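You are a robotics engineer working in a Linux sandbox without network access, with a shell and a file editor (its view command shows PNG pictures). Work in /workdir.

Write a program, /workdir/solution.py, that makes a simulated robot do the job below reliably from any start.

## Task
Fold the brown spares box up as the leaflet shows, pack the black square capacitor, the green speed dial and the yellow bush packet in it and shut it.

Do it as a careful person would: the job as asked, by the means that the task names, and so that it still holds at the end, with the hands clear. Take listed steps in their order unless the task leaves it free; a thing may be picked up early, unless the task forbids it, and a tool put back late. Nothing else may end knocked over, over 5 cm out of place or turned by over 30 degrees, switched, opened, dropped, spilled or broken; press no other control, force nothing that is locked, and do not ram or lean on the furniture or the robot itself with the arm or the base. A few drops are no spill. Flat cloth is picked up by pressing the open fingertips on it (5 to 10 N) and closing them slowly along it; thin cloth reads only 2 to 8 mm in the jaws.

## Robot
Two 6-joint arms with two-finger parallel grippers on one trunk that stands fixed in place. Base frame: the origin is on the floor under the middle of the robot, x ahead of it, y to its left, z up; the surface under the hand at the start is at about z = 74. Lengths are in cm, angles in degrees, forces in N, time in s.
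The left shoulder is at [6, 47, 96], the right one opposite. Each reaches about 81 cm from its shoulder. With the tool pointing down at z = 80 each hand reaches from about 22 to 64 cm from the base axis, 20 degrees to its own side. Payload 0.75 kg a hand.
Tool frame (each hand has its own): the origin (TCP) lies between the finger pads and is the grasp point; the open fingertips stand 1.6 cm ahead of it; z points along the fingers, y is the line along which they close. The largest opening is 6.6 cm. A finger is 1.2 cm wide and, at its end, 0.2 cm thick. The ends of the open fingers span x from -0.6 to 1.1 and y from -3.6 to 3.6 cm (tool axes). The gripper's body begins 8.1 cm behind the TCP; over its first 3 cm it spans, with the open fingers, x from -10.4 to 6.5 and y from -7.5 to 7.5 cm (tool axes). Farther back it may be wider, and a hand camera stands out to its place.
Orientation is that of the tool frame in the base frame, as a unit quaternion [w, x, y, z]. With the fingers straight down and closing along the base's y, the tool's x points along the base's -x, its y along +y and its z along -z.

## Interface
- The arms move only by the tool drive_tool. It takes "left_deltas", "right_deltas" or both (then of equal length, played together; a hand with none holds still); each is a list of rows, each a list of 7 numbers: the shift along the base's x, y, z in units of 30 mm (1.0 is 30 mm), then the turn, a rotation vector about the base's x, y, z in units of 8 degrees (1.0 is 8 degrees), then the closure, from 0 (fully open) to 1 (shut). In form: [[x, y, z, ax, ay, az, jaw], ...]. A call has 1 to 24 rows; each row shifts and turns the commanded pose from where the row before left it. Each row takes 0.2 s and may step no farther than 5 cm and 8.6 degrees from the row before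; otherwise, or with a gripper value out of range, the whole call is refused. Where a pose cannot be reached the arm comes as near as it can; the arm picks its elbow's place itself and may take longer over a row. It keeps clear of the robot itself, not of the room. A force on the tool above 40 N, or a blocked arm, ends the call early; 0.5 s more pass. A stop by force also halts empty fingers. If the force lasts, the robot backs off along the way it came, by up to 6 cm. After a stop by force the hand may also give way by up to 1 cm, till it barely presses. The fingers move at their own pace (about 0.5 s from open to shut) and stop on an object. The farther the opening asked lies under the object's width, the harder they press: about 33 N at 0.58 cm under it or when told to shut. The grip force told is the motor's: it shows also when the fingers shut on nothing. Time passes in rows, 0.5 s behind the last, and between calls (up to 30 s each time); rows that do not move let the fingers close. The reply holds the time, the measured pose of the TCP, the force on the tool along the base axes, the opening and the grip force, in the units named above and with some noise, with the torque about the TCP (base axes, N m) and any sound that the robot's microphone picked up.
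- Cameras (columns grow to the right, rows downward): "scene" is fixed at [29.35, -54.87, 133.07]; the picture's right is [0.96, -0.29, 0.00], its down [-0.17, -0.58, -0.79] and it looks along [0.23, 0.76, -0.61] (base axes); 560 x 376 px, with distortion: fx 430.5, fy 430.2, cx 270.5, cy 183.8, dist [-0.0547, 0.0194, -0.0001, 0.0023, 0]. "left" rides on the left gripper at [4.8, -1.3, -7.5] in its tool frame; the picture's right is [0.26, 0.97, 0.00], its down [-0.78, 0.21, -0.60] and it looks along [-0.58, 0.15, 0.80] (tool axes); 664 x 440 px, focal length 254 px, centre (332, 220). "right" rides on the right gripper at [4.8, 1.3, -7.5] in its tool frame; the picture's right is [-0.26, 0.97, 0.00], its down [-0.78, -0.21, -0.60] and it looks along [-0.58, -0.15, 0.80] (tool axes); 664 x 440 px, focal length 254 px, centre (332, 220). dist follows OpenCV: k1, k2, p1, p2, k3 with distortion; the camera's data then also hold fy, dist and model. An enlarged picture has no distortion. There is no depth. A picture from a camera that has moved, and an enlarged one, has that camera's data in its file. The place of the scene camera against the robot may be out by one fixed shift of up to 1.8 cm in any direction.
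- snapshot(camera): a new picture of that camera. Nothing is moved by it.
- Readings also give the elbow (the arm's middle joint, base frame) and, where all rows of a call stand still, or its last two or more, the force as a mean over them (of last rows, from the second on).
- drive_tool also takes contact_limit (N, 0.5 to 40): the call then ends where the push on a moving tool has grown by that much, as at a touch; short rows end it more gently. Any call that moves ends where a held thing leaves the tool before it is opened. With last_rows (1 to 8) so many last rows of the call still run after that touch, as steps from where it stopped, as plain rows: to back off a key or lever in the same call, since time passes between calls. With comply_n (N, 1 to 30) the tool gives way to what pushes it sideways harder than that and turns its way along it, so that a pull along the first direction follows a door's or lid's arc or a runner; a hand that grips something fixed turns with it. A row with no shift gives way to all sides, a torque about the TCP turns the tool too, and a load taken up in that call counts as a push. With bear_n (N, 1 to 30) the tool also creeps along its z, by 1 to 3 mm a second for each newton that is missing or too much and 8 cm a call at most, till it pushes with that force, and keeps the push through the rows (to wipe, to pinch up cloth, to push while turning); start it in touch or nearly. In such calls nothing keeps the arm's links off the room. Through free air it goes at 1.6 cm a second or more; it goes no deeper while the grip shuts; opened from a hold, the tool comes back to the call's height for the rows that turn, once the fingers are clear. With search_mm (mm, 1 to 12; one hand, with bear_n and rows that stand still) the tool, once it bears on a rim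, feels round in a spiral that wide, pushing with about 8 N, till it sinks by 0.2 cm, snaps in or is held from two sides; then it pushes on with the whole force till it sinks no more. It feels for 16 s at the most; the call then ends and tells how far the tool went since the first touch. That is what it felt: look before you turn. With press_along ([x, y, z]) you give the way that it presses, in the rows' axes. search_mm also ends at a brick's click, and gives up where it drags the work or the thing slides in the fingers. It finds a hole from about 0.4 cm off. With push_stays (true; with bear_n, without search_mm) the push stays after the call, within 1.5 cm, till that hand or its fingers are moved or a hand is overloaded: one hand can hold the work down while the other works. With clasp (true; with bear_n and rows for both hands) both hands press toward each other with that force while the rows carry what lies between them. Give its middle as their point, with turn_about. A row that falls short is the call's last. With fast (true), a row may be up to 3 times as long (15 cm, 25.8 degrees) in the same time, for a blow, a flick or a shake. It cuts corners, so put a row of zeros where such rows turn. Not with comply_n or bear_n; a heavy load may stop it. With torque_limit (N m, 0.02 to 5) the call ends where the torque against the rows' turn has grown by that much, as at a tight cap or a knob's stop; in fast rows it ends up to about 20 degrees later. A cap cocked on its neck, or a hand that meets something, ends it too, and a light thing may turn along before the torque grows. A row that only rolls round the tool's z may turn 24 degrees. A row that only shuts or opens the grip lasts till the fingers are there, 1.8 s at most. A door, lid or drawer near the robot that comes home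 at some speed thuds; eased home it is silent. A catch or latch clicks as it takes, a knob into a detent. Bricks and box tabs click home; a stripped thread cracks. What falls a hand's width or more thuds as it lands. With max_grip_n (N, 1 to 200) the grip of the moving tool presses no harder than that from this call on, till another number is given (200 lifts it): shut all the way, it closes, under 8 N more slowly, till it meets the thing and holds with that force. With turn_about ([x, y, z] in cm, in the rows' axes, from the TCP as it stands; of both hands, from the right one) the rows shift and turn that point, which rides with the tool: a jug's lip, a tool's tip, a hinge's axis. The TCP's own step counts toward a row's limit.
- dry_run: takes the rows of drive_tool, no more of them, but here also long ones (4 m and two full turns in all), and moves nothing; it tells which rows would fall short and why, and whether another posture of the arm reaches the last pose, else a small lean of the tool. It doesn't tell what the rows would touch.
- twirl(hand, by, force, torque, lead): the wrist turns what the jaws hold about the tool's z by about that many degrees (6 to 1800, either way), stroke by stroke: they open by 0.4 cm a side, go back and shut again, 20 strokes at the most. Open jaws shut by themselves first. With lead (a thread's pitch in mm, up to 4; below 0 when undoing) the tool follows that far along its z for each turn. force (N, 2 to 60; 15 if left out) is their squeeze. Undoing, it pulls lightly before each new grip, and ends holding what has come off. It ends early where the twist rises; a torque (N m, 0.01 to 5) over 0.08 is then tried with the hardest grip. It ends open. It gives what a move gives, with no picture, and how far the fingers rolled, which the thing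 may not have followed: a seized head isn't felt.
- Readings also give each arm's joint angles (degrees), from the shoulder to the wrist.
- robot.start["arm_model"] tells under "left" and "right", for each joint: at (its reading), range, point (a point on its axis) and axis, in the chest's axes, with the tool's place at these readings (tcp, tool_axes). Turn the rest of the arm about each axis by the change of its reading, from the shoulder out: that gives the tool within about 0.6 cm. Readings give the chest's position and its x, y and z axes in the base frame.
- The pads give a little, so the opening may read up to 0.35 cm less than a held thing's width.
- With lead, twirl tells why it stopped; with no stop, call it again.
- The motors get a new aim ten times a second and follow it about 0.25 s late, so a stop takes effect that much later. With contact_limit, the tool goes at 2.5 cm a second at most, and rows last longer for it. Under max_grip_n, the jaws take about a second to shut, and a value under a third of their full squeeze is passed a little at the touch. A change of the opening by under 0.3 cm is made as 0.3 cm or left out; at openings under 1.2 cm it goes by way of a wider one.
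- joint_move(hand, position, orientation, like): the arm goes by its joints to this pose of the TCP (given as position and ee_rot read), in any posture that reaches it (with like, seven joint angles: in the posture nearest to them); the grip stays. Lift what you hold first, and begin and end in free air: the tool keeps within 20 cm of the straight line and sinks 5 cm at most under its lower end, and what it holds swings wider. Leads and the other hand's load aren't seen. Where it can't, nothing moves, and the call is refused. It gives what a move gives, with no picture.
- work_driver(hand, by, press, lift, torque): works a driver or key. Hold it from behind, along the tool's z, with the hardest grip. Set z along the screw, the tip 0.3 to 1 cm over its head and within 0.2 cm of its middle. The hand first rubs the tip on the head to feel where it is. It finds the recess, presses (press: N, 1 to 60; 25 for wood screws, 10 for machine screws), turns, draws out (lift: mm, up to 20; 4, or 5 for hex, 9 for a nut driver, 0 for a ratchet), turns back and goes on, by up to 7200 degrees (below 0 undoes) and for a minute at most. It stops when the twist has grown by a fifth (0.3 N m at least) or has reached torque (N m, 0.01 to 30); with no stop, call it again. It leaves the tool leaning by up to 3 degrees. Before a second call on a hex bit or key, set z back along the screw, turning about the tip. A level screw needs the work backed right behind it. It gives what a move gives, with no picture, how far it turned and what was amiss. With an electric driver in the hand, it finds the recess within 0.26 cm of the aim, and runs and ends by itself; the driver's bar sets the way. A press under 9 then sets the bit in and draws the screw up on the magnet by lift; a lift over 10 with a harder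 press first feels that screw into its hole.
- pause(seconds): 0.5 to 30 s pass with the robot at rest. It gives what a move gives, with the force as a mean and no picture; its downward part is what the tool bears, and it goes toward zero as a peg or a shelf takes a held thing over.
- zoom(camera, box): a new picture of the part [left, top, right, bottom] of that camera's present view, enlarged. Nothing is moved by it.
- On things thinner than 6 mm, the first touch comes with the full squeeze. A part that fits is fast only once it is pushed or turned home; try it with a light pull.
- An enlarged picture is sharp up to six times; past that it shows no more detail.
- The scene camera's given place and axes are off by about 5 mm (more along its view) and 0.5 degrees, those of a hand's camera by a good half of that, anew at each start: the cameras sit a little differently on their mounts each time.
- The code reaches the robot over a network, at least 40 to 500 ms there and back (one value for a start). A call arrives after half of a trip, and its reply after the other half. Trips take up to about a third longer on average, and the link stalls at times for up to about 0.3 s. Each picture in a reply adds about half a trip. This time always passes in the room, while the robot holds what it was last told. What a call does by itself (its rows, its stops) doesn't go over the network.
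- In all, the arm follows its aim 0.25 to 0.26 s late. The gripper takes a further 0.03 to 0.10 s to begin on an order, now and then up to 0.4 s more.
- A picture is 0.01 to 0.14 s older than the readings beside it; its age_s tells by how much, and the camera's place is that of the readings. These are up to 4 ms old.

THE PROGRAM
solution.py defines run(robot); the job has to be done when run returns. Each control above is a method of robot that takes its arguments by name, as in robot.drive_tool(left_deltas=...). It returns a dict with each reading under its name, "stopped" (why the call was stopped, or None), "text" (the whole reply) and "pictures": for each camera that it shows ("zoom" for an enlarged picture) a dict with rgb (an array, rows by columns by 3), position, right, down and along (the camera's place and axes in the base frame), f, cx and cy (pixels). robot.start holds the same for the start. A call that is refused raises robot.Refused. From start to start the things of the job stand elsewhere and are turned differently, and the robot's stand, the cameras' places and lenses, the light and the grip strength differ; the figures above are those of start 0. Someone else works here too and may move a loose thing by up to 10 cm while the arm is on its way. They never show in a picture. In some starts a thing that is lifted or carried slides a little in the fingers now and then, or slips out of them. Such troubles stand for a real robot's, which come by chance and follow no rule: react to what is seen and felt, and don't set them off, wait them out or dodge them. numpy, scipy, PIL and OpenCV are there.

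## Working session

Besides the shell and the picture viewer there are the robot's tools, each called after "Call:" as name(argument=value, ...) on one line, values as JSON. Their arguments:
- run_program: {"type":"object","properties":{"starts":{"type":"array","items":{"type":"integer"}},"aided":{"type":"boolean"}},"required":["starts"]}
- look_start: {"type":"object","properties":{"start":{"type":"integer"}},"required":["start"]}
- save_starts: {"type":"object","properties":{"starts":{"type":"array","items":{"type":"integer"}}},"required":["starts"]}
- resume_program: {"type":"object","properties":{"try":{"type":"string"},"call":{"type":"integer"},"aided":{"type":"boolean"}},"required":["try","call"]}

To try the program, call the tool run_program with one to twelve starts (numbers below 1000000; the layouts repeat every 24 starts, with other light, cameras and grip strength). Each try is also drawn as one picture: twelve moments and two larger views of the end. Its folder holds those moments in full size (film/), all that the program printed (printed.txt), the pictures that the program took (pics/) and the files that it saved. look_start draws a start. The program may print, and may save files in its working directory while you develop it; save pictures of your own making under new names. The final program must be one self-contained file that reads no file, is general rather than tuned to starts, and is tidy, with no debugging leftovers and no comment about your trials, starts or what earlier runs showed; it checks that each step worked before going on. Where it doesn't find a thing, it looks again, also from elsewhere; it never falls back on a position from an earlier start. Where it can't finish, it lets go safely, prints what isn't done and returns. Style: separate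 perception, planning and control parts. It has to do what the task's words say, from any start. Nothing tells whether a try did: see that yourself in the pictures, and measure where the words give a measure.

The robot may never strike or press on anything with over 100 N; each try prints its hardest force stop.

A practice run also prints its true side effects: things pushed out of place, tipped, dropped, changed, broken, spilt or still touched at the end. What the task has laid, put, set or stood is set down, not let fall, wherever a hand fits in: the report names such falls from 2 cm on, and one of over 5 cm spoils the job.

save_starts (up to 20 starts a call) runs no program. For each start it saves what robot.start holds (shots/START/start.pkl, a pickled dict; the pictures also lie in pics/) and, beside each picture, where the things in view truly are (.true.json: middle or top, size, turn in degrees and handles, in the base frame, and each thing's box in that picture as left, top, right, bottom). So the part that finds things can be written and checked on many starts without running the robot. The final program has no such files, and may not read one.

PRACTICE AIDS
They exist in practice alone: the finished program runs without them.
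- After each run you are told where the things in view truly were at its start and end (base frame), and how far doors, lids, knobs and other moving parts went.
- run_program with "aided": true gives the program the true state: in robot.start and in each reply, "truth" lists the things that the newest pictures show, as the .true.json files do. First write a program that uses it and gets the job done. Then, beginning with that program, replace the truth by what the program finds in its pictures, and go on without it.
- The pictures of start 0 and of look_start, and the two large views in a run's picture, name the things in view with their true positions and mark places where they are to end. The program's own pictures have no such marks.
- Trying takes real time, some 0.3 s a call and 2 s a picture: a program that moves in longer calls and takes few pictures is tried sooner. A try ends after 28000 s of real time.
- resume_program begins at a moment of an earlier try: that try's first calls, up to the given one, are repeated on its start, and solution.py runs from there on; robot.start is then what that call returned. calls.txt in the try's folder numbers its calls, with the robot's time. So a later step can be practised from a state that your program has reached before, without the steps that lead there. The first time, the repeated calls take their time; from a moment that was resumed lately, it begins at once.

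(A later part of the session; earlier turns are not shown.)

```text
truly, at the start (base frame, cm): brown spares box middle [39.9, 8.8, 74.1], turned 38.0 degrees; black square capacitor middle [59.2, 18.9, 74.9], turned 4.0 degrees; brown spares box inside top [39.8, 8.9, 74.3], turned 38.0 degrees; green speed dial middle [61.7, -8.3, 74.9], turned 129.0 degrees; yellow bush packet middle [50.8, 27.5, 74.9], turned -132.0 degrees; brown spares box left front ear middle [38.2, -6.3, 74.1], turned to -0.0 degrees (shut 90.0, open 0.0); brown spares box left side middle [31.5, 2.1, 74.1], turned to -0.0 degrees (shut 90.0, open 0.0); brown spares box front wall middle [46.7, 0.3, 74.1], turned to -0.0 degrees (shut 90.0, open 0.0); brown spares box right back ear middle [41.7, 23.9, 74.1], turned to 0.0 degrees (shut 90.0, open 0.0); brown spares box wall top middle [48.5, -2.0, 74.1], turned to -0.0 degrees (shut 90.0, open 0.0); brown spares box right lid wing middle [34.2, 31.7, 74.1], turned to 0.0 degrees (shut 90.0, open 0.0); brown spares box inner wall middle [50.4, -4.3, 74.1], turned to -0.0 degrees (shut 90.0, open 0.0); brown spares box back wall middle [33.2, 17.3, 74.1], turned to -0.0 degrees (shut 90.0, open 0.0); brown spares box lid middle [26.8, 25.4, 74.1], turned to -0.0 degrees (shut 90.0, open 0.0); brown spares box left back ear middle [24.8, 10.5, 74.1], turned to 0.0 degrees (shut 90.0, open 0.0); brown spares box right side middle [48.4, 15.5, 74.1], turned to -0.0 degrees (shut 90.0, open 0.0)
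truly, at the end (base frame, cm): brown spares box wall top middle [41.6, -12.7, 79.5], turned to 80.4 degrees (shut 90.0, open 0.0); brown spares box lid middle [41.4, -4.2, 79.2], turned to 93.7 degrees (shut 90.0, open 0.0); brown spares box back wall middle [41.3, 3.4, 76.8], turned to 87.7 degrees (shut 90.0, open 0.0); brown spares box left lid wing middle [34.0, -4.6, 77.2], turned to 96.6 degrees (shut 90.0, open 0.0); brown spares box inner wall middle [41.6, -12.3, 76.9], turned to 98.8 degrees (shut 90.0, open 0.0); brown spares box lid flap middle [41.6, -11.9, 76.9], turned to 86.1 degrees (shut 90.0, open 0.0); brown spares box left side middle [33.4, -5.0, 76.8], turned to 91.4 degrees (shut 90.0, open 0.0); brown spares box front wall middle [41.6, -13.0, 76.8], turned to 89.6 degrees (shut 90.0, open 0.0); brown spares box right side middle [49.6, -4.7, 76.8], turned to 89.7 degrees (shut 90.0, open 0.0); small folded blue t-shirt middle [40.0, -32.0, 77.1], turned -89.0 degrees; small folded grey t-shirt middle [40.3, -31.5, 75.0], turned -91.0 degrees; leaflet middle [74.8, 18.6, 87.3], turned -92.0 degrees
truly, parts that move: brown spares box left front ear turns from 90 (shut) to 0 (open) degrees: -0 at the start, -60 to 151.9 on the way, 89.6 at the end; brown spares box left side turns from 90 (shut) to 0 (open) degrees: -0 at the start, -0 to 155.2 on the way, 91.4 at the end; brown spares box front wall turns from 90 (shut) to 0 (open) degrees: -0 at the start, -0 to 90.5 on the way, 89.6 at the end; brown spares box right back ear turns from 90 (shut) to 0 (open) degrees: 0 at the start, -26.9 to 156 on the way, 89.5 at the end; brown spares box wall top turns from 90 (shut) to 0 (open) degrees: -0 at the start, -2.5 to 80.7 on the way, 80.4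 at the end; brown spares box right lid wing turns from 90 (shut) to 0 (open) degrees: 0 at the start, 0 to 172 on the way, 97 at the end; brown spares box inner wall turns from 90 (shut) to 0 (open) degrees: -0 at the start, -0 to 129.4 on the way, 98.8 at the end; brown spares box back wall turns from 90 (shut) to 0 (open) degrees: -0 at the start, -1.5 to 90.5 on the way, 87.7 at the end

start 105: the program ran to its end; ended at 1675 s after 1030 calls; force stops 0; side effects: none; picture: runs/087_start105/film.png
truly, at the start (base frame, cm): brown spares box middle [41.0, 11.5, 74.1], turned 18.0 degrees; black square capacitor middle [57.9, 25.3, 74.9], turned -60.0 degrees; brown spares box inside top [41.0, 11.6, 74.3], turned 18.0 degrees; green speed dial middle [62.0, 13.5, 74.9], turned 118.0 degrees; yellow bush packet middle [59.8, -6.3, 74.9], turned 172.0 degrees; brown spares box left front ear middle [34.2, -2.1, 74.1], turned to -0.0 degrees (shut 90.0, open 0.0); brown spares box inner wall middle [46.3, -4.4, 74.1], turned to -0.0 degrees (shut 90.0, open 0.0); brown spares box wall top middle [45.4, -1.6, 74.1], turned to -0.0 degrees (shut 90.0, open 0.0); brown spares box front wall middle [44.4, 1.2, 74.1], turned to -0.0 degrees (shut 90.0, open 0.0); brown spares box left side middle [30.8, 8.1, 74.1], turned to -0.0 degrees (shut 90.0, open 0.0); small folded blue t-shirt middle [40.0, -32.0, 77.1], turned -89.0 degrees; small folded grey t-shirt middle [40.3, -31.5, 75.0], turned -91.0 degrees; brown spares box lid middle [34.4, 31.5, 74.1], turned to 0.0 degrees (shut 90.0, open 0.0); brown spares box right lid wing middle [43.5, 34.9, 74.1], turned to 0.0 degrees (shut 90.0, open 0.0); brown spares box back wall middle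 [37.6, 21.8, 74.1], turned to -0.0 degrees (shut 90.0, open 0.0); brown spares box right front ear middle [54.7, 4.7, 74.1], turned to -0.0 degrees (shut 90.0, open 0.0)
truly, at the end (base frame, cm): brown spares box inside top [40.9, -4.8, 74.3], turned 0.0 degrees; brown spares box wall top middle [40.9, -12.8, 79.5], turned to 80.7 degrees (shut 90.0, open 0.0); brown spares box lid middle [40.8, -4.2, 79.1], turned to 94.6 degrees (shut 90.0, open 0.0); brown spares box inner wall middle [40.9, -12.4, 76.9], turned to 98.4 degrees (shut 90.0, open 0.0); brown spares box front wall middle [40.9, -13.1, 76.8], turned to 89.5 degrees (shut 90.0, open 0.0); brown spares box left lid wing middle [33.3, -4.5, 77.1], turned to 95.2 degrees (shut 90.0, open 0.0); brown spares box left side middle [32.8, -5.0, 76.8], turned to 91.4 degrees (shut 90.0, open 0.0); brown spares box lid flap middle [40.9, -11.9, 76.6], turned to 85.2 degrees (shut 90.0, open 0.0); brown spares box back wall middle [40.8, 3.3, 76.8], turned to 87.8 degrees (shut 90.0, open 0.0); brown spares box right side middle [49.0, -4.9, 76.8], turned to 89.7 degrees (shut 90.0, open 0.0); small folded blue t-shirt middle [40.0, -32.0, 77.1], turned -89.0 degrees; small folded grey t-shirt middle [40.3, -31.5, 75.0], turned -91.0 degrees; leaflet middle [77.7, 14.0, 87.3], turned -90.0 degrees
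truly, parts that move: brown spares box left front ear turns from 90 (shut) to 0 (open) degrees: -0 at the start, -48.3 to 150.1 on the way, 89.6 at the end; brown spares box inner wall turns from 90 (shut) to 0 (open) degrees: -0 at the start, -0 to 138.9 on the way, 98.4 at the end; brown spares box wall top turns from 90 (shut) to 0 (open) degrees: -0 at the start, -2.6 to 81.1 on the way, 80.7 at the end; brown spares box front wall turns from 90 (shut) to 0 (open) degrees: -0 at the start, -0 to 90.5 on the way, 89.5 at the end; brown spares box left side turns from 90 (shut) to 0 (open) degrees: -0 at the start, -0 to 151.8 on the way, 91.4 at the end; brown spares box lid turns from 90 (shut) to 0 (open) degrees: 0 at the start, -0.4 to 94.7 on the way, 94.6 at the end; brown spares box right lid wing turns from 90 (shut) to 0 (open) degrees: 0 at the start, 0 to 172 on the way, 95.9 at the end; brown spares box back wall turns from 90 (shut) to 0 (open) degrees: -0 at the start, -1.1 to 90.5 on the way, 87.8 at the end

start 108: the program ran to its end; ended at 1696 s after 1005 calls; force stops 0; side effects: none; picture: runs/087_start108/film.png
truly, at the start (base frame, cm): brown spares box middle [39.7, 0.5, 74.1], turned 10.0 degrees; black square capacitor middle [53.6, 21.4, 74.9], turned 83.0 degrees; brown spares box inside top [39.7, 0.7, 74.3], turned 10.0 degrees; green speed dial middle [59.1, 0.8, 74.9], turned -56.0 degrees; yellow bush packet middle [60.5, 26.7, 74.9], turned -5.0 degrees; brown spares box right lid wing middle [45.7, 23.3, 74.1], turned to 0.0 degrees (shut 90.0, open 0.0); brown spares box left front ear middle [30.9, -11.9, 74.1], turned to -0.0 degrees (shut 90.0, open 0.0); brown spares box lid flap middle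 [34.5, 31.1, 74.1], turned to 0.0 degrees (shut 90.0, open 0.0); brown spares box lid middle [36.2, 21.4, 74.1], turned to 0.0 degrees (shut 90.0, open 0.0); brown spares box front wall middle [41.5, -10.1, 74.1], turned to -0.0 degrees (shut 90.0, open 0.0); brown spares box wall top middle [42.0, -13.1, 74.1], turned to -0.0 degrees (shut 90.0, open 0.0); brown spares box left side middle [29.1, -1.3, 74.1], turned to -0.0 degrees (shut 90.0, open 0.0); brown spares box inner wall middle [42.5, -16.0, 74.1], turned to -0.0 degrees (shut 90.0, open 0.0); brown spares box right back ear middle [48.6, 12.9, 74.1], turned to 0.0 degrees (shut 90.0, open 0.0); brown spares box back wall middle [37.9, 11.2, 74.1], turned to -0.0 degrees (shut 90.0, open 0.0); brown spares box left lid wing middle [26.5, 20.1, 74.1], turned to 0.0 degrees (shut 90.0, open 0.0)
truly, at the end (base frame, cm): brown spares box middle [37.6, -7.1, 74.1], turned -6.0 degrees; brown spares box inside top [37.6, -6.9, 74.3], turned -6.0 degrees; brown spares box wall top middle [36.8, -14.9, 79.5], turned to 81.4 degrees (shut 90.0, open 0.0); brown spares box lid middle [37.6, -6.4, 79.1], turned to 94.3 degrees (shut 90.0, open 0.0); brown spares box inner wall middle [36.8, -14.5, 76.9], turned to 97.7 degrees (shut 90.0, open 0.0); brown spares box front wall middle [36.8, -15.2, 76.8], turned to 89.5 degrees (shut 90.0, open 0.0); brown spares box lid flap middle [36.9, -14.1, 76.6], turned to 85.6 degrees (shut 90.0, open 0.0); brown spares box left lid wing middle [30.1, -5.9, 77.1], turned to 95.8 degrees (shut 90.0, open 0.0); brown spares box left side middle [29.5, -6.3, 76.8], turned to 91.4 degrees (shut 90.0, open 0.0); brown spares box back wall middle [38.4, 1.2, 76.8], turned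 to 88.0 degrees (shut 90.0, open 0.0); brown spares box right side middle [45.7, -7.9, 76.8], turned to 89.8 degrees (shut 90.0, open 0.0); small folded blue t-shirt middle [40.0, -32.0, 77.1], turned -89.0 degrees; small folded grey t-shirt middle [40.3, -31.6, 75.0], turned -91.0 degrees; leaflet middle [78.0, 10.0, 87.3], turned -89.0 degrees
truly, parts that move: brown spares box right lid wing turns from 90 (shut) to 0 (open) degrees: 0 at the start, 0 to 172 on the way, 96.8 at the end; brown spares box left front ear turns from 90 (shut) to 0 (open) degrees: -0 at the start, -55.5 to 152.9 on the way, 89.6 at the end; brown spares box lid flap turns from 90 (shut) to 0 (open) degrees: 0 at the start, 0 to 135.8 on the way, 85.6 at the end; brown spares box lid turns from 90 (shut) to 0 (open) degrees: 0 at the start, -0.4 to 94.4 on the way, 94.3 at the end; brown spares box front wall turns from 90 (shut) to 0 (open) degrees: -0 at the start, -0 to 90.6 on the way, 89.5 at the end; brown spares box wall top turns from 90 (shut) to 0 (open) degrees: -0 at the start, -1.7 to 83.1 on the way, 81.4 at the end; brown spares box left side turns from 90 (shut) to 0 (open) degrees: -0 at the start, -0 to 153.8 on the way, 91.4 at the end; brown spares box inner wall turns from 90 (shut) to 0 (open) degrees: -0 at the start, -0 to 139 on the way, 97.7 at the end
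```

```bash
cd /workdir/dev; ls; wc -l geom.py plan.py see.py ctl.py job.py
```

```text
C
L
M
R.pkl
S
__pycache__
a.png
all0.png
all1.png
b.png
build.py
cal.pkl
chk.py
ctl.py
ctl_083.py
ctl_084.py
ctl_old.py
dbg.py
dbg_old.py
e.py
e1.py
e10.py
e11.py
e12.py
e13.py
e14.py
e15.py
e2.py
e3.py
e4.py
e5.py
e6.py
e7.py
e8.py
e9.py
ed.py
geo.py
geom.py
geom_084.py
job.py
job_081.py
job_083.py
job_084.py
job_086.py
job_old.py
kin.py
lay.py
lib0.py
lib1.py
lib2.py
lib3.py
m.png
mont.py
o1.txt
o2.txt
opt.py
plan.py
plan_083.py
plan_084.py
plan_086.py
plan_old.py
s1.py
s10.py
s11.py
s12.py
s13.py
s14.py
s15.py
s16.py
s17.py
s18.py
s19.py
s2.py
s20.py
s21.py
s22.py
s23.py
s3.py
s4.py
s5.py
s6.py
s7.py
s8.py
s9.py
see.py
see_083.py
see_084.py
see_086.py
stub
t.py
t10.py
t11.py
t2.py
t3.py
t4.py
t5.py
t6.py
t7.py
t8.py
t9.py
vis0.py
x.py
   264 geom.py
   504 plan.py
   484 see.py
   241 ctl.py
   531 job.py
  2024 total
```

```bash
cd /workdir/dev; ./S 087_start110 200
```

```text
## runs/087_start110
offset [-0.3  0.1] [-0.5  0.1  0.4  2.   0.4 -2.3] [ 0.9  0.4  0.2 -1.  -1.9  1.4]
L 32s c22 q0.96/257 (36.1,18.3,22) 
> fold far side 152 10 > drag [34.5  9.5  0. ] L 68s c43 q0.98/262 (35.0,10.3,2) 
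L 190s c112 q0.98/244 (34.9,11.3,6) fs=86 ffe=-11 fbe=-11(+5) 
> fold inner L 292s c187 q0.98/222 (35.2,10.9,7) inner=-0(+5) 
> fold inner L 346s c229 q0.90/247 (35.6,10.5,8) front=13(-13) top=15(-15) inner=4(+20) MISS
> fold near side 152 10 > drag [41.3  8.4 -3. ] L 376s c248 q0.90/238 (41.4,8.8,-2) front=13(-13) top=15(-15) inner=4(+20) MISS
L 465s c298 q0.93/256 (42.0,9.0,-1) front=10(-10) top=15(-15) inner=4(+20) ns=88(+5) nfe=-19 nbe=-19 MISS
> fold_ear far front ear 140 > drag [41.3  8.4 -3. ] L 498s c317 q0.92/242 (41.7,8.7,-2) front=10(-10) top=15(-15) inner=4(+20) ns=88(+5) MISS
L 552s c349 q0.97/241 (41.1,8.2,-6) front=2 top=15(-15) inner=4(+21) ns=88(+5) fs=88 ffe=-2 MISS
> fold_ear far front ear 150 L 606s c381 q0.98/262 (40.4,7.1,-14) top=15(-15) inner=4(+22) ffe=-2 MISS
> fold_ear far front ear 160 > drag [41.3  8.4 -3. ] L 637s c401 q0.97/244 (41.0,8.6,-7) top=15(-15) inner=4(+22) ns=88(+5) MISS
PRINT 670.8 While trying to fold the far front ear: the right hand cannot reach [47.1  4.1 75.4]
L 695s c442 q0.96/262 (39.1,9.7,-14) front=7(-7) top=15(-15) inner=4(+22) ns=88(+6) ffe=-8(+3) MISS
> fold_ear far front ear 160 > drag [41.3  8.4 -3. ] L 727s c464 q0.98/252 (39.5,9.2,-11) front=7(-7) top=15(-15) inner=4(+22) ns=88(+6) MISS
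L 790s c500 q0.95/268 (38.7,8.7,-17) front=4(-3) top=15(-15) inner=3(+23) ffe=-5 MISS
> fold_ear far front ear 160 > drag [41.3  8.4 -3. ] L 818s c518 q0.98/259 (39.2,8.6,-10) top=15(-14) inner=3(+24) ns=88(+5) MISS
L 882s c556 q0.93/266 (38.7,8.0,-16) top=15(-14) inner=3(+24) ffe=-4 MISS
> fold_ear far front ear 160 > drag [41.3  8.4 -3. ] L 910s c575 q0.97/258 (39.7,8.4,-11) top=15(-14) inner=3(+24) ns=88(+5) MISS
L 969s c608 q0.95/269 (38.8,8.0,-17) top=15(-14) inner=3(+24) ffe=-2(-3) MISS
FAIL step 4 969.0 could not fold the far front ear
```

```bash
cd /workdir/dev; cat job.py
```

```text
from collections import Counter
from collections.abc import Callable
from contextlib import suppress
from itertools import takewhile
from see import *
from ctl import *

# ---------------------------------------------------------------- the job

EMPTY = 0.3     # the jaws read less than this when they hold nothing
# Where the box has to lie (x, y, yaw) for the arms to get at its parts.
FAR_WORK, WALL_WORK, PACKING, LID_WORK = (34.5, 9.5, 0), (41.3, 8.4, -3), (35, -3, 0), (39.8, -5.5, -4)
EARS = {'far front ear': 140, 'near front ear': 132, 'far back ear': 133, 'near back ear': 131}     # how far each is swept
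BACK_EARS = {'far back ear': (60, 111), 'near back ear': (60, 111)}
# How the creases may lie after an attempt at the front wall, and at the lid.
WALL_STATES = ({'front': (86, 92), 'top': (76, 84), 'inner': (96, 104)},
               {'front': (30, 70), 'top': (0, 20), 'inner': (10, 60)}, {'front': (35, 92), 'top': (15, 66), 'inner': (50, 125)})
LID_STATES = ({'back': (86, 92), 'lid': (68, 98), 'flap': (84, 110)}, {'back': (10, 40), 'lid': (0, 2), 'flap': (50, 80)},
              {'back': (36, 54), 'lid': (0, 30), 'flap': (50, 80)}, {'back': (44, 60), 'lid': (28, 64), 'flap': (20, 80)})


class Skills:
    """The things that the hands can do to the box. Each ends with the fingertips up in the air."""

    def __init__(self, robot):
        self.hands = Hands(robot)
        self.arms = self.hands.arms
        self.eyes = Eyes(robot, self.arms)
        self.box = Box(38, 10, 0)
        self.locked, self.pressed_home, self.creased = False, False, Counter()
        self.views, self.items = [], {}

    def travel(self, *stances):
        now = {side: arm.aim for side, arm in self.arms.items()}
        for stance in stances:
            arm = self.arms[stance.side]
            arm.finger, arm.width = stance.finger, stance.ready.width
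        widths = {side: arm.width for side, arm in self.arms.items()}
        for leg in plan_route(now, {stance.side: stance.start for stance in stances}, widths, self.box.rims()):
            self.hands.swing({self.arms[side]: q for side, q in leg.items()})

    def views_from(self, stances):
        self.travel(*stances)
        return [self.eyes.take(stance.side) for stance in stances]

    def look(self, guesses=({},)):
        """Stands back and sees how the box is now. A front wall that has clicked home needs no guessing."""
        fits, guesses = [], [guess for guess in guesses if not (self.locked and 'top' in guess)] or [{}]
        for focus, distance in (((-2, 4), 40), ((0, 0), 43), ((0, 12), 43)):
            with suppress(Trouble):
                fits.append(self.eyes.track(self.views_from(plan_look(self.box, focus, distance)), self.box, guesses))
                if fits[-1].quality > 0.75:
                    break
        fit = max(fits, key=lambda fit: fit.quality, default=None)
        if fit is None or fit.quality < 0.5:
            raise Trouble('the box is not to be seen')
        self.box, self.views = fit.box, fit.views

    def glance(self, stances, unsure=(), views=None):
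        """Makes sure, from where the hands are, that the box lies as the stances expect."""
        fit = self.eyes.confirm(views or [self.eyes.take(stance.side) for stance in stances], self.box, dict(unsure))
        if fit.shown > 30 and fit.quality < 0.42:
            raise Trouble('the box has moved')
        for stance in stances:
            stance.follow_box(self.box, fit.box)
        self.box = fit.box

    def arrange(self, spot, planner, *details):
        """The plan for a piece of work. The box is first moved to the spot if it lies badly for it."""
        for _ in range(6):
            if self.box.is_near(*spot, 6 if self.locked else 9):
                with suppress(Trouble):
                    return planner(self.box, *details)
            (self.carry if self.locked else self.drag)(plan_spot(self.box, spot, planner, *details))
            self.look()
        raise Trouble('the box does not come to lie where the arms get at it')

    def descend(self, points):
        """Takes the tip of each stance over its point, and down to it."""
        arms = {stance: self.arms[stance.side] for stance in points}
        self.hands.play({arms[stance]: arms[stance].rows_along([Step(vec(*point[:2], max(arms[stance].tip[2], point[2])), stance.steps[0].axes),
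                                                               Step(point + UP)], 3) for stance, point in points.items()})
        self.hands.settle({arms[stance]: point for stance, point in points.items()})
        return list(arms.values())

    def alight(self, points):
        arms = self.descend({stance: point + UP * 0.8 for stance, point in points.items()})
        self.hands.land(arms)
        return arms

    def rise(self, *arms):
        self.hands.back_off({arm: UP * max(3, CLEAR_Z - arm.tip[2]) for arm in arms})

    def begin(self, worker, holder, newtons, brace=ZERO):
        """Brings both hands over the box, and has the holder press it on the table."""
        self.travel(worker, holder)
        self.glance((worker, holder))
        held, = self.alight({holder: holder.steps[0].point})
        self.hands.press(held, newtons, brace)
        self.glance((worker,))
        return self.arms[worker.side], held

    def drag(self, spot):
        """Slides the blank toward the spot with both hands."""
        hands, newtons = self.hands, 14
        goal = Box(*spot[:2], self.box.yaw + np.clip(spot[2] - self.box.yaw, -28, 28), self.box.angles)
        stances = plan_drag(self.box, goal)
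        self.travel(*stances)
        self.glance(stances)
        arms = self.alight({stance: stance.steps[0].point for stance in stances})
        ends = {arm: goal.at(*self.box.local(arm.tip)) for arm in arms}
        hands.load(arms, newtons)
        downs = {arm: arm.push for arm in arms}
        try:
            for _ in range(4):
                lags = {arm: (end - arm.tip) * vec(1, 1, 0) for arm, end in ends.items()}
                most = max(map(np.linalg.norm, lags.values()))
                if most < 0.6:
                    break
                hands.bear({arm: [Step(arm.target + lag * 0.1, push=downs[arm] + lag / most * newtons / 2, rows=4),
                                  Step(arm.target + lag, rows=int(most / 0.4) + 2)] for arm, lag in lags.items()}, newtons)
            hands.bear({arm: [Step(push=downs[arm], rows=3)] for arm in arms}, newtons)
        finally:
            self.box = goal.shifted(np.mean([arm.tip - end for arm, end in ends.items()], 0))
        self.rise(*arms)

    def pry(self, fold, stance, preload, newtons=12):
        """Presses a pad against the panel's cut edge and lifts it by friction."""
        hands, inward = self.hands, self.box.axes @ fold.inward
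        arm, = self.alight({stance: self.box.at(*fold.pry_at) - inward * (fold.width + 1.2)})
        start, along = arm.tip, np.cross(UP, inward)
        onward = lambda shift: arm.target + shift - along * 0.6 * ((arm.tip - start) @ along)
        past_edge = lambda: (arm.tip - start) @ inward > 2.3
        for count in range(6):
            before = arm.tip
            hands.bear({arm: [Step(onward(inward * 0.7), rows=3)]}, 2)
            if count and (arm.tip - before) @ inward < 0.25 or past_edge():
                break
        for _ in range(3):
            missing = preload + arm.force @ inward
            if missing < 2 or past_edge():
                break
            hands.bear({arm: [Step(push=arm.push + inward * missing * 0.8, rows=4)]}, 2)
        floor, angle = arm.tip[2], 0
        for _ in range(0 if past_edge() else 12):
            to_crease, before = inward * cosd(angle) - UP * sind(angle), arm.tip
            hands.bear({arm: [Step(onward((inward * sind(angle + 5) + UP * cosd(angle + 5)) * 0.7), rows=4)]}, newtons, to_crease)
            angle = np.degrees(np.arcsin(np.clip((arm.tip[2] - floor) / fold.width, 0, 1)))
            if angle > 50 or (arm.tip - before) @ to_crease > 1.2:
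                break
        hands.back_off({arm: -inward * 4 + UP})
        hands.move(arm, Step(vec(*arm.tip[:2], CLEAR_Z + 1)))

    def crease(self, fold, stance, limit, dwell):
        """Folds a lifted panel over to the limit, so far that it springs back to about upright."""
        hands, box = self.hands, self.box
        inward, angle = box.axes @ fold.inward, np.clip(box.angles[fold.name], 25, 75)
        point = lambda a: fold.point(box, fold.crease_at, a)
        step = lambda a: Step(point(a), push=(inward * sind(a) + UP * cosd(a)) * np.interp(a, (angle, 170), (1, 8)))
        arm, = self.descend({stance: point(angle) - inward * 1.5})
        hands.move(arm, *map(step, np.arange(angle + 5, limit, 7)), step(limit), pace=0.7)
        hands.wait(dwell)
        self.creased[fold.name] += 1
        hands.move(arm, *map(step, np.arange(limit - 10, 85, -10)), Step(point(80) - inward * 1.5, push=ZERO), pace=1)
        self.rise(arm)

    def fold(self, name, spot, limit=None, dwell=0):
        """Lifts a panel off the table and, with a limit, creases it."""
        fold = FOLDS[name]
        worker, holder = self.arrange(spot, plan_fold, fold, limit or 60)
        _, held = self.begin(worker, holder, 23, -6 * self.box.axes @ fold.inward)
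        lifted = 17 if limit else 10
        for more in (0, 0, -3):
            if self.box.angles[name] < lifted:
                self.pry(fold, worker, fold.preload + more)
                target = fold.point(self.box, fold.pry_at, 0) + self.box.axes @ fold.inward * 4
                peeks = [plan_peek(self.box, target, holder, headings) for headings in ((100, 90, 110, 80, 70), (45, 60, 30))]
                self.glance((worker,), {name: (0, 80)}, [self.views_from([peek])[0] for peek in peeks])
                if limit or self.box.angles[name] < lifted:
                    self.travel(worker)
        if limit and self.box.angles[name] >= lifted:
            self.crease(fold, worker, limit, dwell)
            self.box = self.box.folded({name: 0.58 * limit})
        self.rise(held)

    def fold_ear(self, name, reach):
        """Sweeps an ear of a standing side wall into the box."""
        worker, holder = self.arrange(LID_WORK if self.locked else WALL_WORK, plan_ear, name)
        arm, held = self.begin(worker, holder, 14)
        point = lambda *where: ear_point(self.box, name, *where)
        first = min(self.box.angles[name], 60)
        self.descend({worker: point(first - 40, 5.5)})
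        angles = np.linspace(max(first, 0), reach, int(reach - max(first, 0)) // 17 + 1)
        self.hands.follow({arm: [Step(point(a), width=np.interp(a, (0, 50), (OPEN, 3.5))) for a in angles]}, 0.6)
        self.hands.wait(8)
        self.creased[name] += 1
        self.hands.move(arm, *[Step(point(a)) for a in np.arange(reach - 15, 29, -15)], Step(point(20, 5)), pace=1)
        self.box = self.box.folded({name: 85})
        self.rise(arm)
        self.rise(held)

    def nudge(self, name, angle):
        worker, holder = self.arrange(WALL_WORK, plan_nudge, name, angle)
        arm, held = self.begin(worker, holder, 14)
        start, end = (step.point for step in worker.steps)
        self.descend({worker: start})
        self.hands.follow({arm: [Step(point) for point in np.linspace(start, end, 4)[1:]]}, 0.5)
        self.hands.move(arm, Step(start), pace=0.6)
        self.rise(arm)
        self.rise(held)

    def pull(self):
        """Raises the front wall by the inner wall."""
        hands = self.hands
        worker, holder = self.arrange(WALL_WORK, plan_pull)
        arm, held = self.begin(worker, holder, 20)
        steps, box = worker.steps, self.box
        self.descend({worker: steps[0].point})
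        upright = [Step(FOLDS['inner'].point(box, (0, -13.5), a)) for a in np.arange(box.angles['inner'] + 3, 58, 13)]
        hands.follow({arm: upright + [Step(steps[1].point)]}, 0.6)
        hands.move(arm, Step(width=0.0, rows=10), Step(rows=3))
        hands.follow({arm: steps[2:]}, 0.5)
        hands.wait(10)
        hands.move(arm, Step(width=2.0, rows=4), Step(arm.target - box.axes @ Y * 3, width=OPEN), pace=0.6)
        self.box = box.folded({'front': 50, 'top': 2, 'inner': 20})
        self.rise(arm)
        self.rise(held)

    def roll(self):
        """Rolls the inner wall over the ears, clamps it, and presses on the rim till the tabs click."""
        hands = self.hands
        worker, holder, presser = self.arrange(WALL_WORK, plan_roll)
        planned, clicks = self.box, hands.clicks
        clicked = lambda: hands.clicks >= clicks + 2
        arm, held = self.begin(worker, holder, 15)
        self.descend({worker: worker.steps[0].point})
        try:
            hands.follow({arm: worker.steps[1:]}, 0.5)
            arm.finger = -arm.finger
            hands.move(arm, Step(width=0.0, rows=8), Step(rows=4))
            self.rise(held)
            drawn = self.box.axes @ Y * (self.box.local(arm.tip)[1] + CLAMP_Y)
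            self.box = self.box.shifted(drawn).folded({'front': 90, 'top': 70, 'inner': 110})
            presser.follow_box(planned, self.box)
            self.travel(presser)
            hands.settle({held: presser.steps[0].point + UP * 1.2})
            hands.land([held])
            hands.move(arm, Step(width=0.0, rows=2), max_grip_n=5)
            for newtons in takewhile(lambda _: not clicked(), (20, 23, 26, 28)):
                hands.press(held, newtons)
                for _ in takewhile(lambda _: not clicked(), range(2)):
                    hands.move(arm, Step(width=2.5, rows=4), Step(rows=3), max_grip_n=200)
                    hands.move(arm, Step(width=0.0, rows=4), Step(rows=4))
        finally:
            self.locked = clicked()
        hands.move(arm, Step(width=3.0, rows=5), max_grip_n=200)
        self.rise(arm)
        hands.back_off({held: UP * 4})
        hands.move(held, Step(presser.ready.point))
        if self.locked:
            self.box = self.box.folded({'front': 90, 'top': 81, 'inner': 99, 'near front ear': 90, 'far front ear': 90})

    def carry(self, spot):
        """Takes the tray by a side wall and slides it to the spot."""
        hands, goal = self.hands, Box(*spot, self.box.angles)
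        stance = plan_carry(self.box, goal)
        self.travel(stance, resting(OTHER[stance.side]))
        self.glance((stance,))
        arm, = self.descend({stance: stance.steps[0].point})
        hands.move(arm, Step(width=0.0, rows=8), Step(rows=3))
        end = goal.at(*self.box.local(arm.tip))
        hands.move(arm, Step(end, goal.axes @ self.box.axes.T @ arm.axes), pace=0.8)
        hands.move(arm, Step(arm.target + (end - arm.tip) * vec(1, 1, 0)), Step(width=3.0, rows=5))
        self.box = goal
        self.rise(arm)

    def seek(self, item):
        """Finds the item in the last views of the box, or else from one place after another."""
        views, self.items = self.views, {}
        for spot in ((58, 10), (56, -4), (58, 26), (44, 22), (40, -6), (32, 20), None):
            seen = [find_item(views, each, self.box, vec(50, 10), 34) for each in ITEMS]
            self.items |= {each.name: each for each in seen if each}
            if item.name in self.items:
                return self.items[item.name]
            with suppress(Trouble):
                views = self.views_from(plan_item_look(self.box, vec(*spot, TABLE_Z))) if spot else []
        return None

    def reach_for(self, item):
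        """Brings the open fingers round the item. Returns the stances for its old place and for its place in the box."""
        hands, others = self.hands, [other for other in self.items.values() if other.name != item.name]
        for _ in range(3):
            take, put = plan_pack(self.box, item, others)
            self.travel(take, resting(OTHER[take.side]))
            expected, item = item, find_item([self.eyes.take(take.side)], item, self.box, item.place, 12)
            if item is None:
                raise Trouble('it is not where it was')
            if np.linalg.norm(item.place - expected.place) < 1.5 and abs(wrap(2 * (item.yaw - expected.yaw))) < 30:
                break
        arm, step = self.arms[take.side], take.steps[0]
        point = step.point + item.place - expected.place
        hands.move(arm, Step(width=step.width))
        self.alight({take: point})
        point[2] = arm.tip[2] + (0.8 if item.foot else 0.3)
        hands.back_off({arm: UP * 1.5})
        hands.settle({arm: point}, 0.2)
        take.ready = replace(take.ready, width=0.0)
        return take, put

    def set_down(self, stance):
        """Lowers what the hand holds till it rests, and lets go."""
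        arm = self.arms[stance.side]
        if arm.opening > EMPTY:
            self.alight({stance: stance.steps[0].point + UP * 0.8})
        width = min(OPEN, arm.opening + 1.5)
        self.hands.move(arm, Step(width=width, rows=3), Step(rows=3), max_grip_n=200)
        self.rise(arm)

    def pack(self, item):
        """Carries the item into the box. What cannot be taken there is put back."""
        take, put = self.reach_for(item)
        arm = self.arms[take.side]
        try:
            self.hands.move(arm, Step(width=0.0), Step(rows=8), max_grip_n=item.squeeze)
            self.hands.move(arm, Step(vec(*arm.target[:2], CLEAR_Z + 1)), pace=1.2)
            if arm.opening > EMPTY:
                self.travel(put)
                self.glance((put,))
            self.set_down(put)
        except Trouble:
            if arm.width == 0 and arm.opening > EMPTY:
                self.rise(arm)
                self.travel(take)
                self.set_down(take)
            raise

    def lift_lid(self):
        """Draws the lid up by its flap, so that it stays far enough off the table for a finger to get under it."""
        hands = self.hands
        worker, holder = self.arrange(LID_WORK, plan_lift)
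        arm, held = self.begin(worker, holder, 18)
        self.descend({worker: worker.steps[0].point})
        steps = [replace(step, width=0.0) for step in worker.steps]
        hands.move(arm, Step(width=0.0, rows=8), Step(rows=3))
        hands.follow({arm: steps[1:]}, 0.8)
        hands.wait(8)
        hands.move(arm, *steps[-2:2:-1], Step(width=4.0, rows=5), pace=0.8)
        hands.back_off({arm: -arm.axes[:, 2] * 5})
        self.box = self.box.folded({'back': 22})
        self.rise(held)

    def shut(self):
        """Swings the lid over, tucks its flap in behind the front wall, and presses it home."""
        hands = self.hands
        worker, holder = self.arrange(LID_WORK, plan_shut)
        arm, helper = self.begin(worker, holder, 18)
        self.descend({worker: worker.steps[0].point})
        hands.follow({arm: worker.steps[1:-1]}, 0.9)
        hands.settle({arm: worker.steps[-2].point}, 0.3)
        hands.back_off({helper: UP * 1.2})
        hands.move(helper, Step(helper.tip - helper.axes[:, 2] * 5), Step(self.box.at(-10, -14, 12)))
        self.box = self.box.folded({'back': 90, 'lid': HALF_SHUT})
        peek = plan_peek(self.box, self.box.at(0, -2, 7), worker)
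        self.travel(peek)
        self.glance((peek,), {'lid': (37, 76)})
        tucker, offset = plan_tuck(self.box), lid_angle(self.box, arm.tip) - self.box.angles['lid']
        lid = lambda: lid_angle(self.box, arm.tip) - offset
        closing = lambda angles: (straddling(self.box, angle + offset, worker.finger) for angle in angles)
        self.travel(tucker)
        hands.settle({helper: tucker.steps[0].point})
        hands.follow({helper: tucker.steps[1:-1]}, 0.5)
        angles = np.arange(lid() + 4, 100, 4)
        free = takewhile(lambda _: lid() < 77 and np.linalg.norm(arm.force) < 20, angles)
        hands.follow({arm: closing(free), helper: (Step(tucking(self.box, lid() + 4)) for _ in angles)}, 0.5)
        hands.move(helper, Step(helper.target - self.box.axes @ Y * 4 + UP * 3), pace=1)
        hands.follow({arm: closing((85, 88))}, 0.5)
        self.box = self.box.folded({'lid': 86, 'flap': 94})
        self.press_lid()
        hands.back_off({arm: -arm.axes[:, 2] * 6})

    def press_lid(self):
        stance = plan_lid_press(self.box)
        self.travel(stance)
        arm, = self.descend({stance: stance.steps[0].point})
        self.hands.move(arm, stance.steps[1], pace=0.5)
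        self.hands.land([arm], 5)
        self.hands.wait(12)
        self.pressed_home = arm.tip[2] < TABLE_Z + 6.5
        self.rise(arm)

    def recover(self):
        """Lets go of whatever the hands touch, and lifts them."""
        low = [arm for arm in self.arms.values() if arm.tip[2] < CLEAR_Z + 9]
        for arm in low:
            arm.width = min(OPEN, arm.opening + 1.5)
            with suppress(Trouble):
                self.hands.play({arm: [arm.row()] * 5}, max_grip_n=200)
        for arm in low:
            for count, shift in enumerate((UP * 1.5, -arm.axes[:, 2] * 4, UP * 3, UP * 3, UP * 3, UP * 3)):
                if count < 3 or arm.tip[2] < CLEAR_Z:
                    with suppress(Trouble):
                        self.hands.withdraw(arm, shift)


@dataclass
class Task:
    """A step of the job: how to tell that it is done, how to make an attempt, and how the creases may lie after one."""
    what: str
    done: Callable
    attempt: Callable
    guesses: tuple = ({},)
    tries: int = 6


class Job(Skills):
    """The order of the work. Each step is tried, looked at, and tried again if it has not worked."""

    def ensure(self, task):
        for count in range(task.tries):
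            if task.done():
                return
            try:
                task.attempt(count)
            except Trouble as trouble:
                print(f'While trying to {task.what}: {trouble}')
                self.recover()
            self.look(task.guesses)
        if not task.done():
            raise Trouble(f'could not {task.what}')

    def find_box(self):
        for guess in ((38, 10), (36, 24), (44, 0), (48, 14)):
            self.box = Box(*guess, 0)
            views = self.views_from(plan_look(self.box, (0, 6), 42))
            box = self.eyes.discover(views, self.box)
            if box is not None:
                self.box = box
                for pair in plan_calibration(box):
                    views += self.views_from(pair)
                box = self.eyes.calibrate(views, box)
            if box is not None:
                self.box = box
                return self.look()
        raise Trouble('the flat box is not to be seen')

    def folding(self, name, least, attempt, unsure):
        return Task(f'fold the {name}', lambda: self.box.angles[name] >= least, attempt, (unsure,))

    def side_task(self, name, spot):
        ears = {ear: (-48, 12) for ear in EARS if PANELS[ear][0] == name}
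        return self.folding(name, 74, lambda _: self.fold(name, spot, 152 + 5 * self.creased[name], 10), {name: (0, 110)} | ears)

    def ear_task(self, name):
        return self.folding(name, 80, lambda _: self.fold_ear(name, EARS[name] + 10 * min(self.creased[name], 2)), {name: (-20, 124)})

    def wing_task(self, name):
        return self.folding(name, 87, lambda _: self.fold(name, LID_WORK, 170, 1 + 4 * self.creased[name]), {name: (0, 115)})

    def item_task(self, item):
        def packed():
            found = self.seek(item)
            return found is not None and self.box.covers(found.place, 1)

        def attempt(count):
            if item.name not in self.items:
                self.carry(PACKING + Y * 12 * (count % 2))
            elif not count and not self.box.is_near(*PACKING, 15):
                self.carry(PACKING)
            else:
                self.pack(self.items[item.name])
        return Task(f'pack the {item.name}', packed, attempt, tries=8)

    def stand_sides(self, *wanted):
        """Nudges each side wall once for each of these angles that it falls short of."""
        for name, (count, least) in product(SIDES, enumerate(wanted)):
            if self.box.angles[name] < least:
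                self.nudge(name, 97 + 6 * count)
                self.look()

    def raise_front(self, _):
        self.stand_sides(82, 82)
        self.pull()

    def lock_front(self, _):
        self.stand_sides(89, 85)
        self.roll()

    def raise_back(self, count):
        """An ear that stands out over the back wall would hold it down."""
        for name in BACK_EARS:
            if self.box.angles[name] < 86 + 4 * min(count, 2):
                self.fold_ear(name, 112)
                self.look((BACK_EARS,))
        self.lift_lid()

    def is_shut(self):
        return self.pressed_home and self.box.angles['back'] > 80 and self.box.angles['back'] + self.box.angles['lid'] > 175

    def close_lid(self, _):
        if self.box.angles['back'] > 80 and self.box.angles['lid'] > 74:
            self.press_lid()
        else:
            self.shut()

    def tasks(self):
        return [self.side_task('far side', FAR_WORK),
                self.folding('inner', 10, lambda _: self.fold('inner', FAR_WORK), {'inner': (0, 60)}),
                self.side_task('near side', WALL_WORK),
                *map(self.ear_task, EARS),
                self.folding('front', 35, self.raise_front, {'front': (0, 80), 'inner': (0, 70)}),
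                Task('lock the front wall', lambda: self.locked, self.lock_front, WALL_STATES),
                *map(self.item_task, ITEMS),
                *map(self.wing_task, ('far wing', 'near wing')),
                self.folding('flap', 55, lambda _: self.fold('flap', LID_WORK, 128 + 6 * self.creased['flap']),
                             {'flap': (0, 110)} | BACK_EARS),
                self.folding('back', 13, self.raise_back, {'back': (0, 60)} | BACK_EARS),
                Task('shut the lid', self.is_shut, self.close_lid, LID_STATES, 8)]


def run(robot):
    job = Job(robot)
    left = job.tasks()
    try:
        job.find_box()
        while left:
            job.ensure(left[0])
            left.pop(0)
        print('The box is folded, packed and shut.')
    except Trouble as trouble:
        job.recover()
        print(f'Stopped: {trouble}. Not done: {", ".join(task.what for task in left)}.')
```

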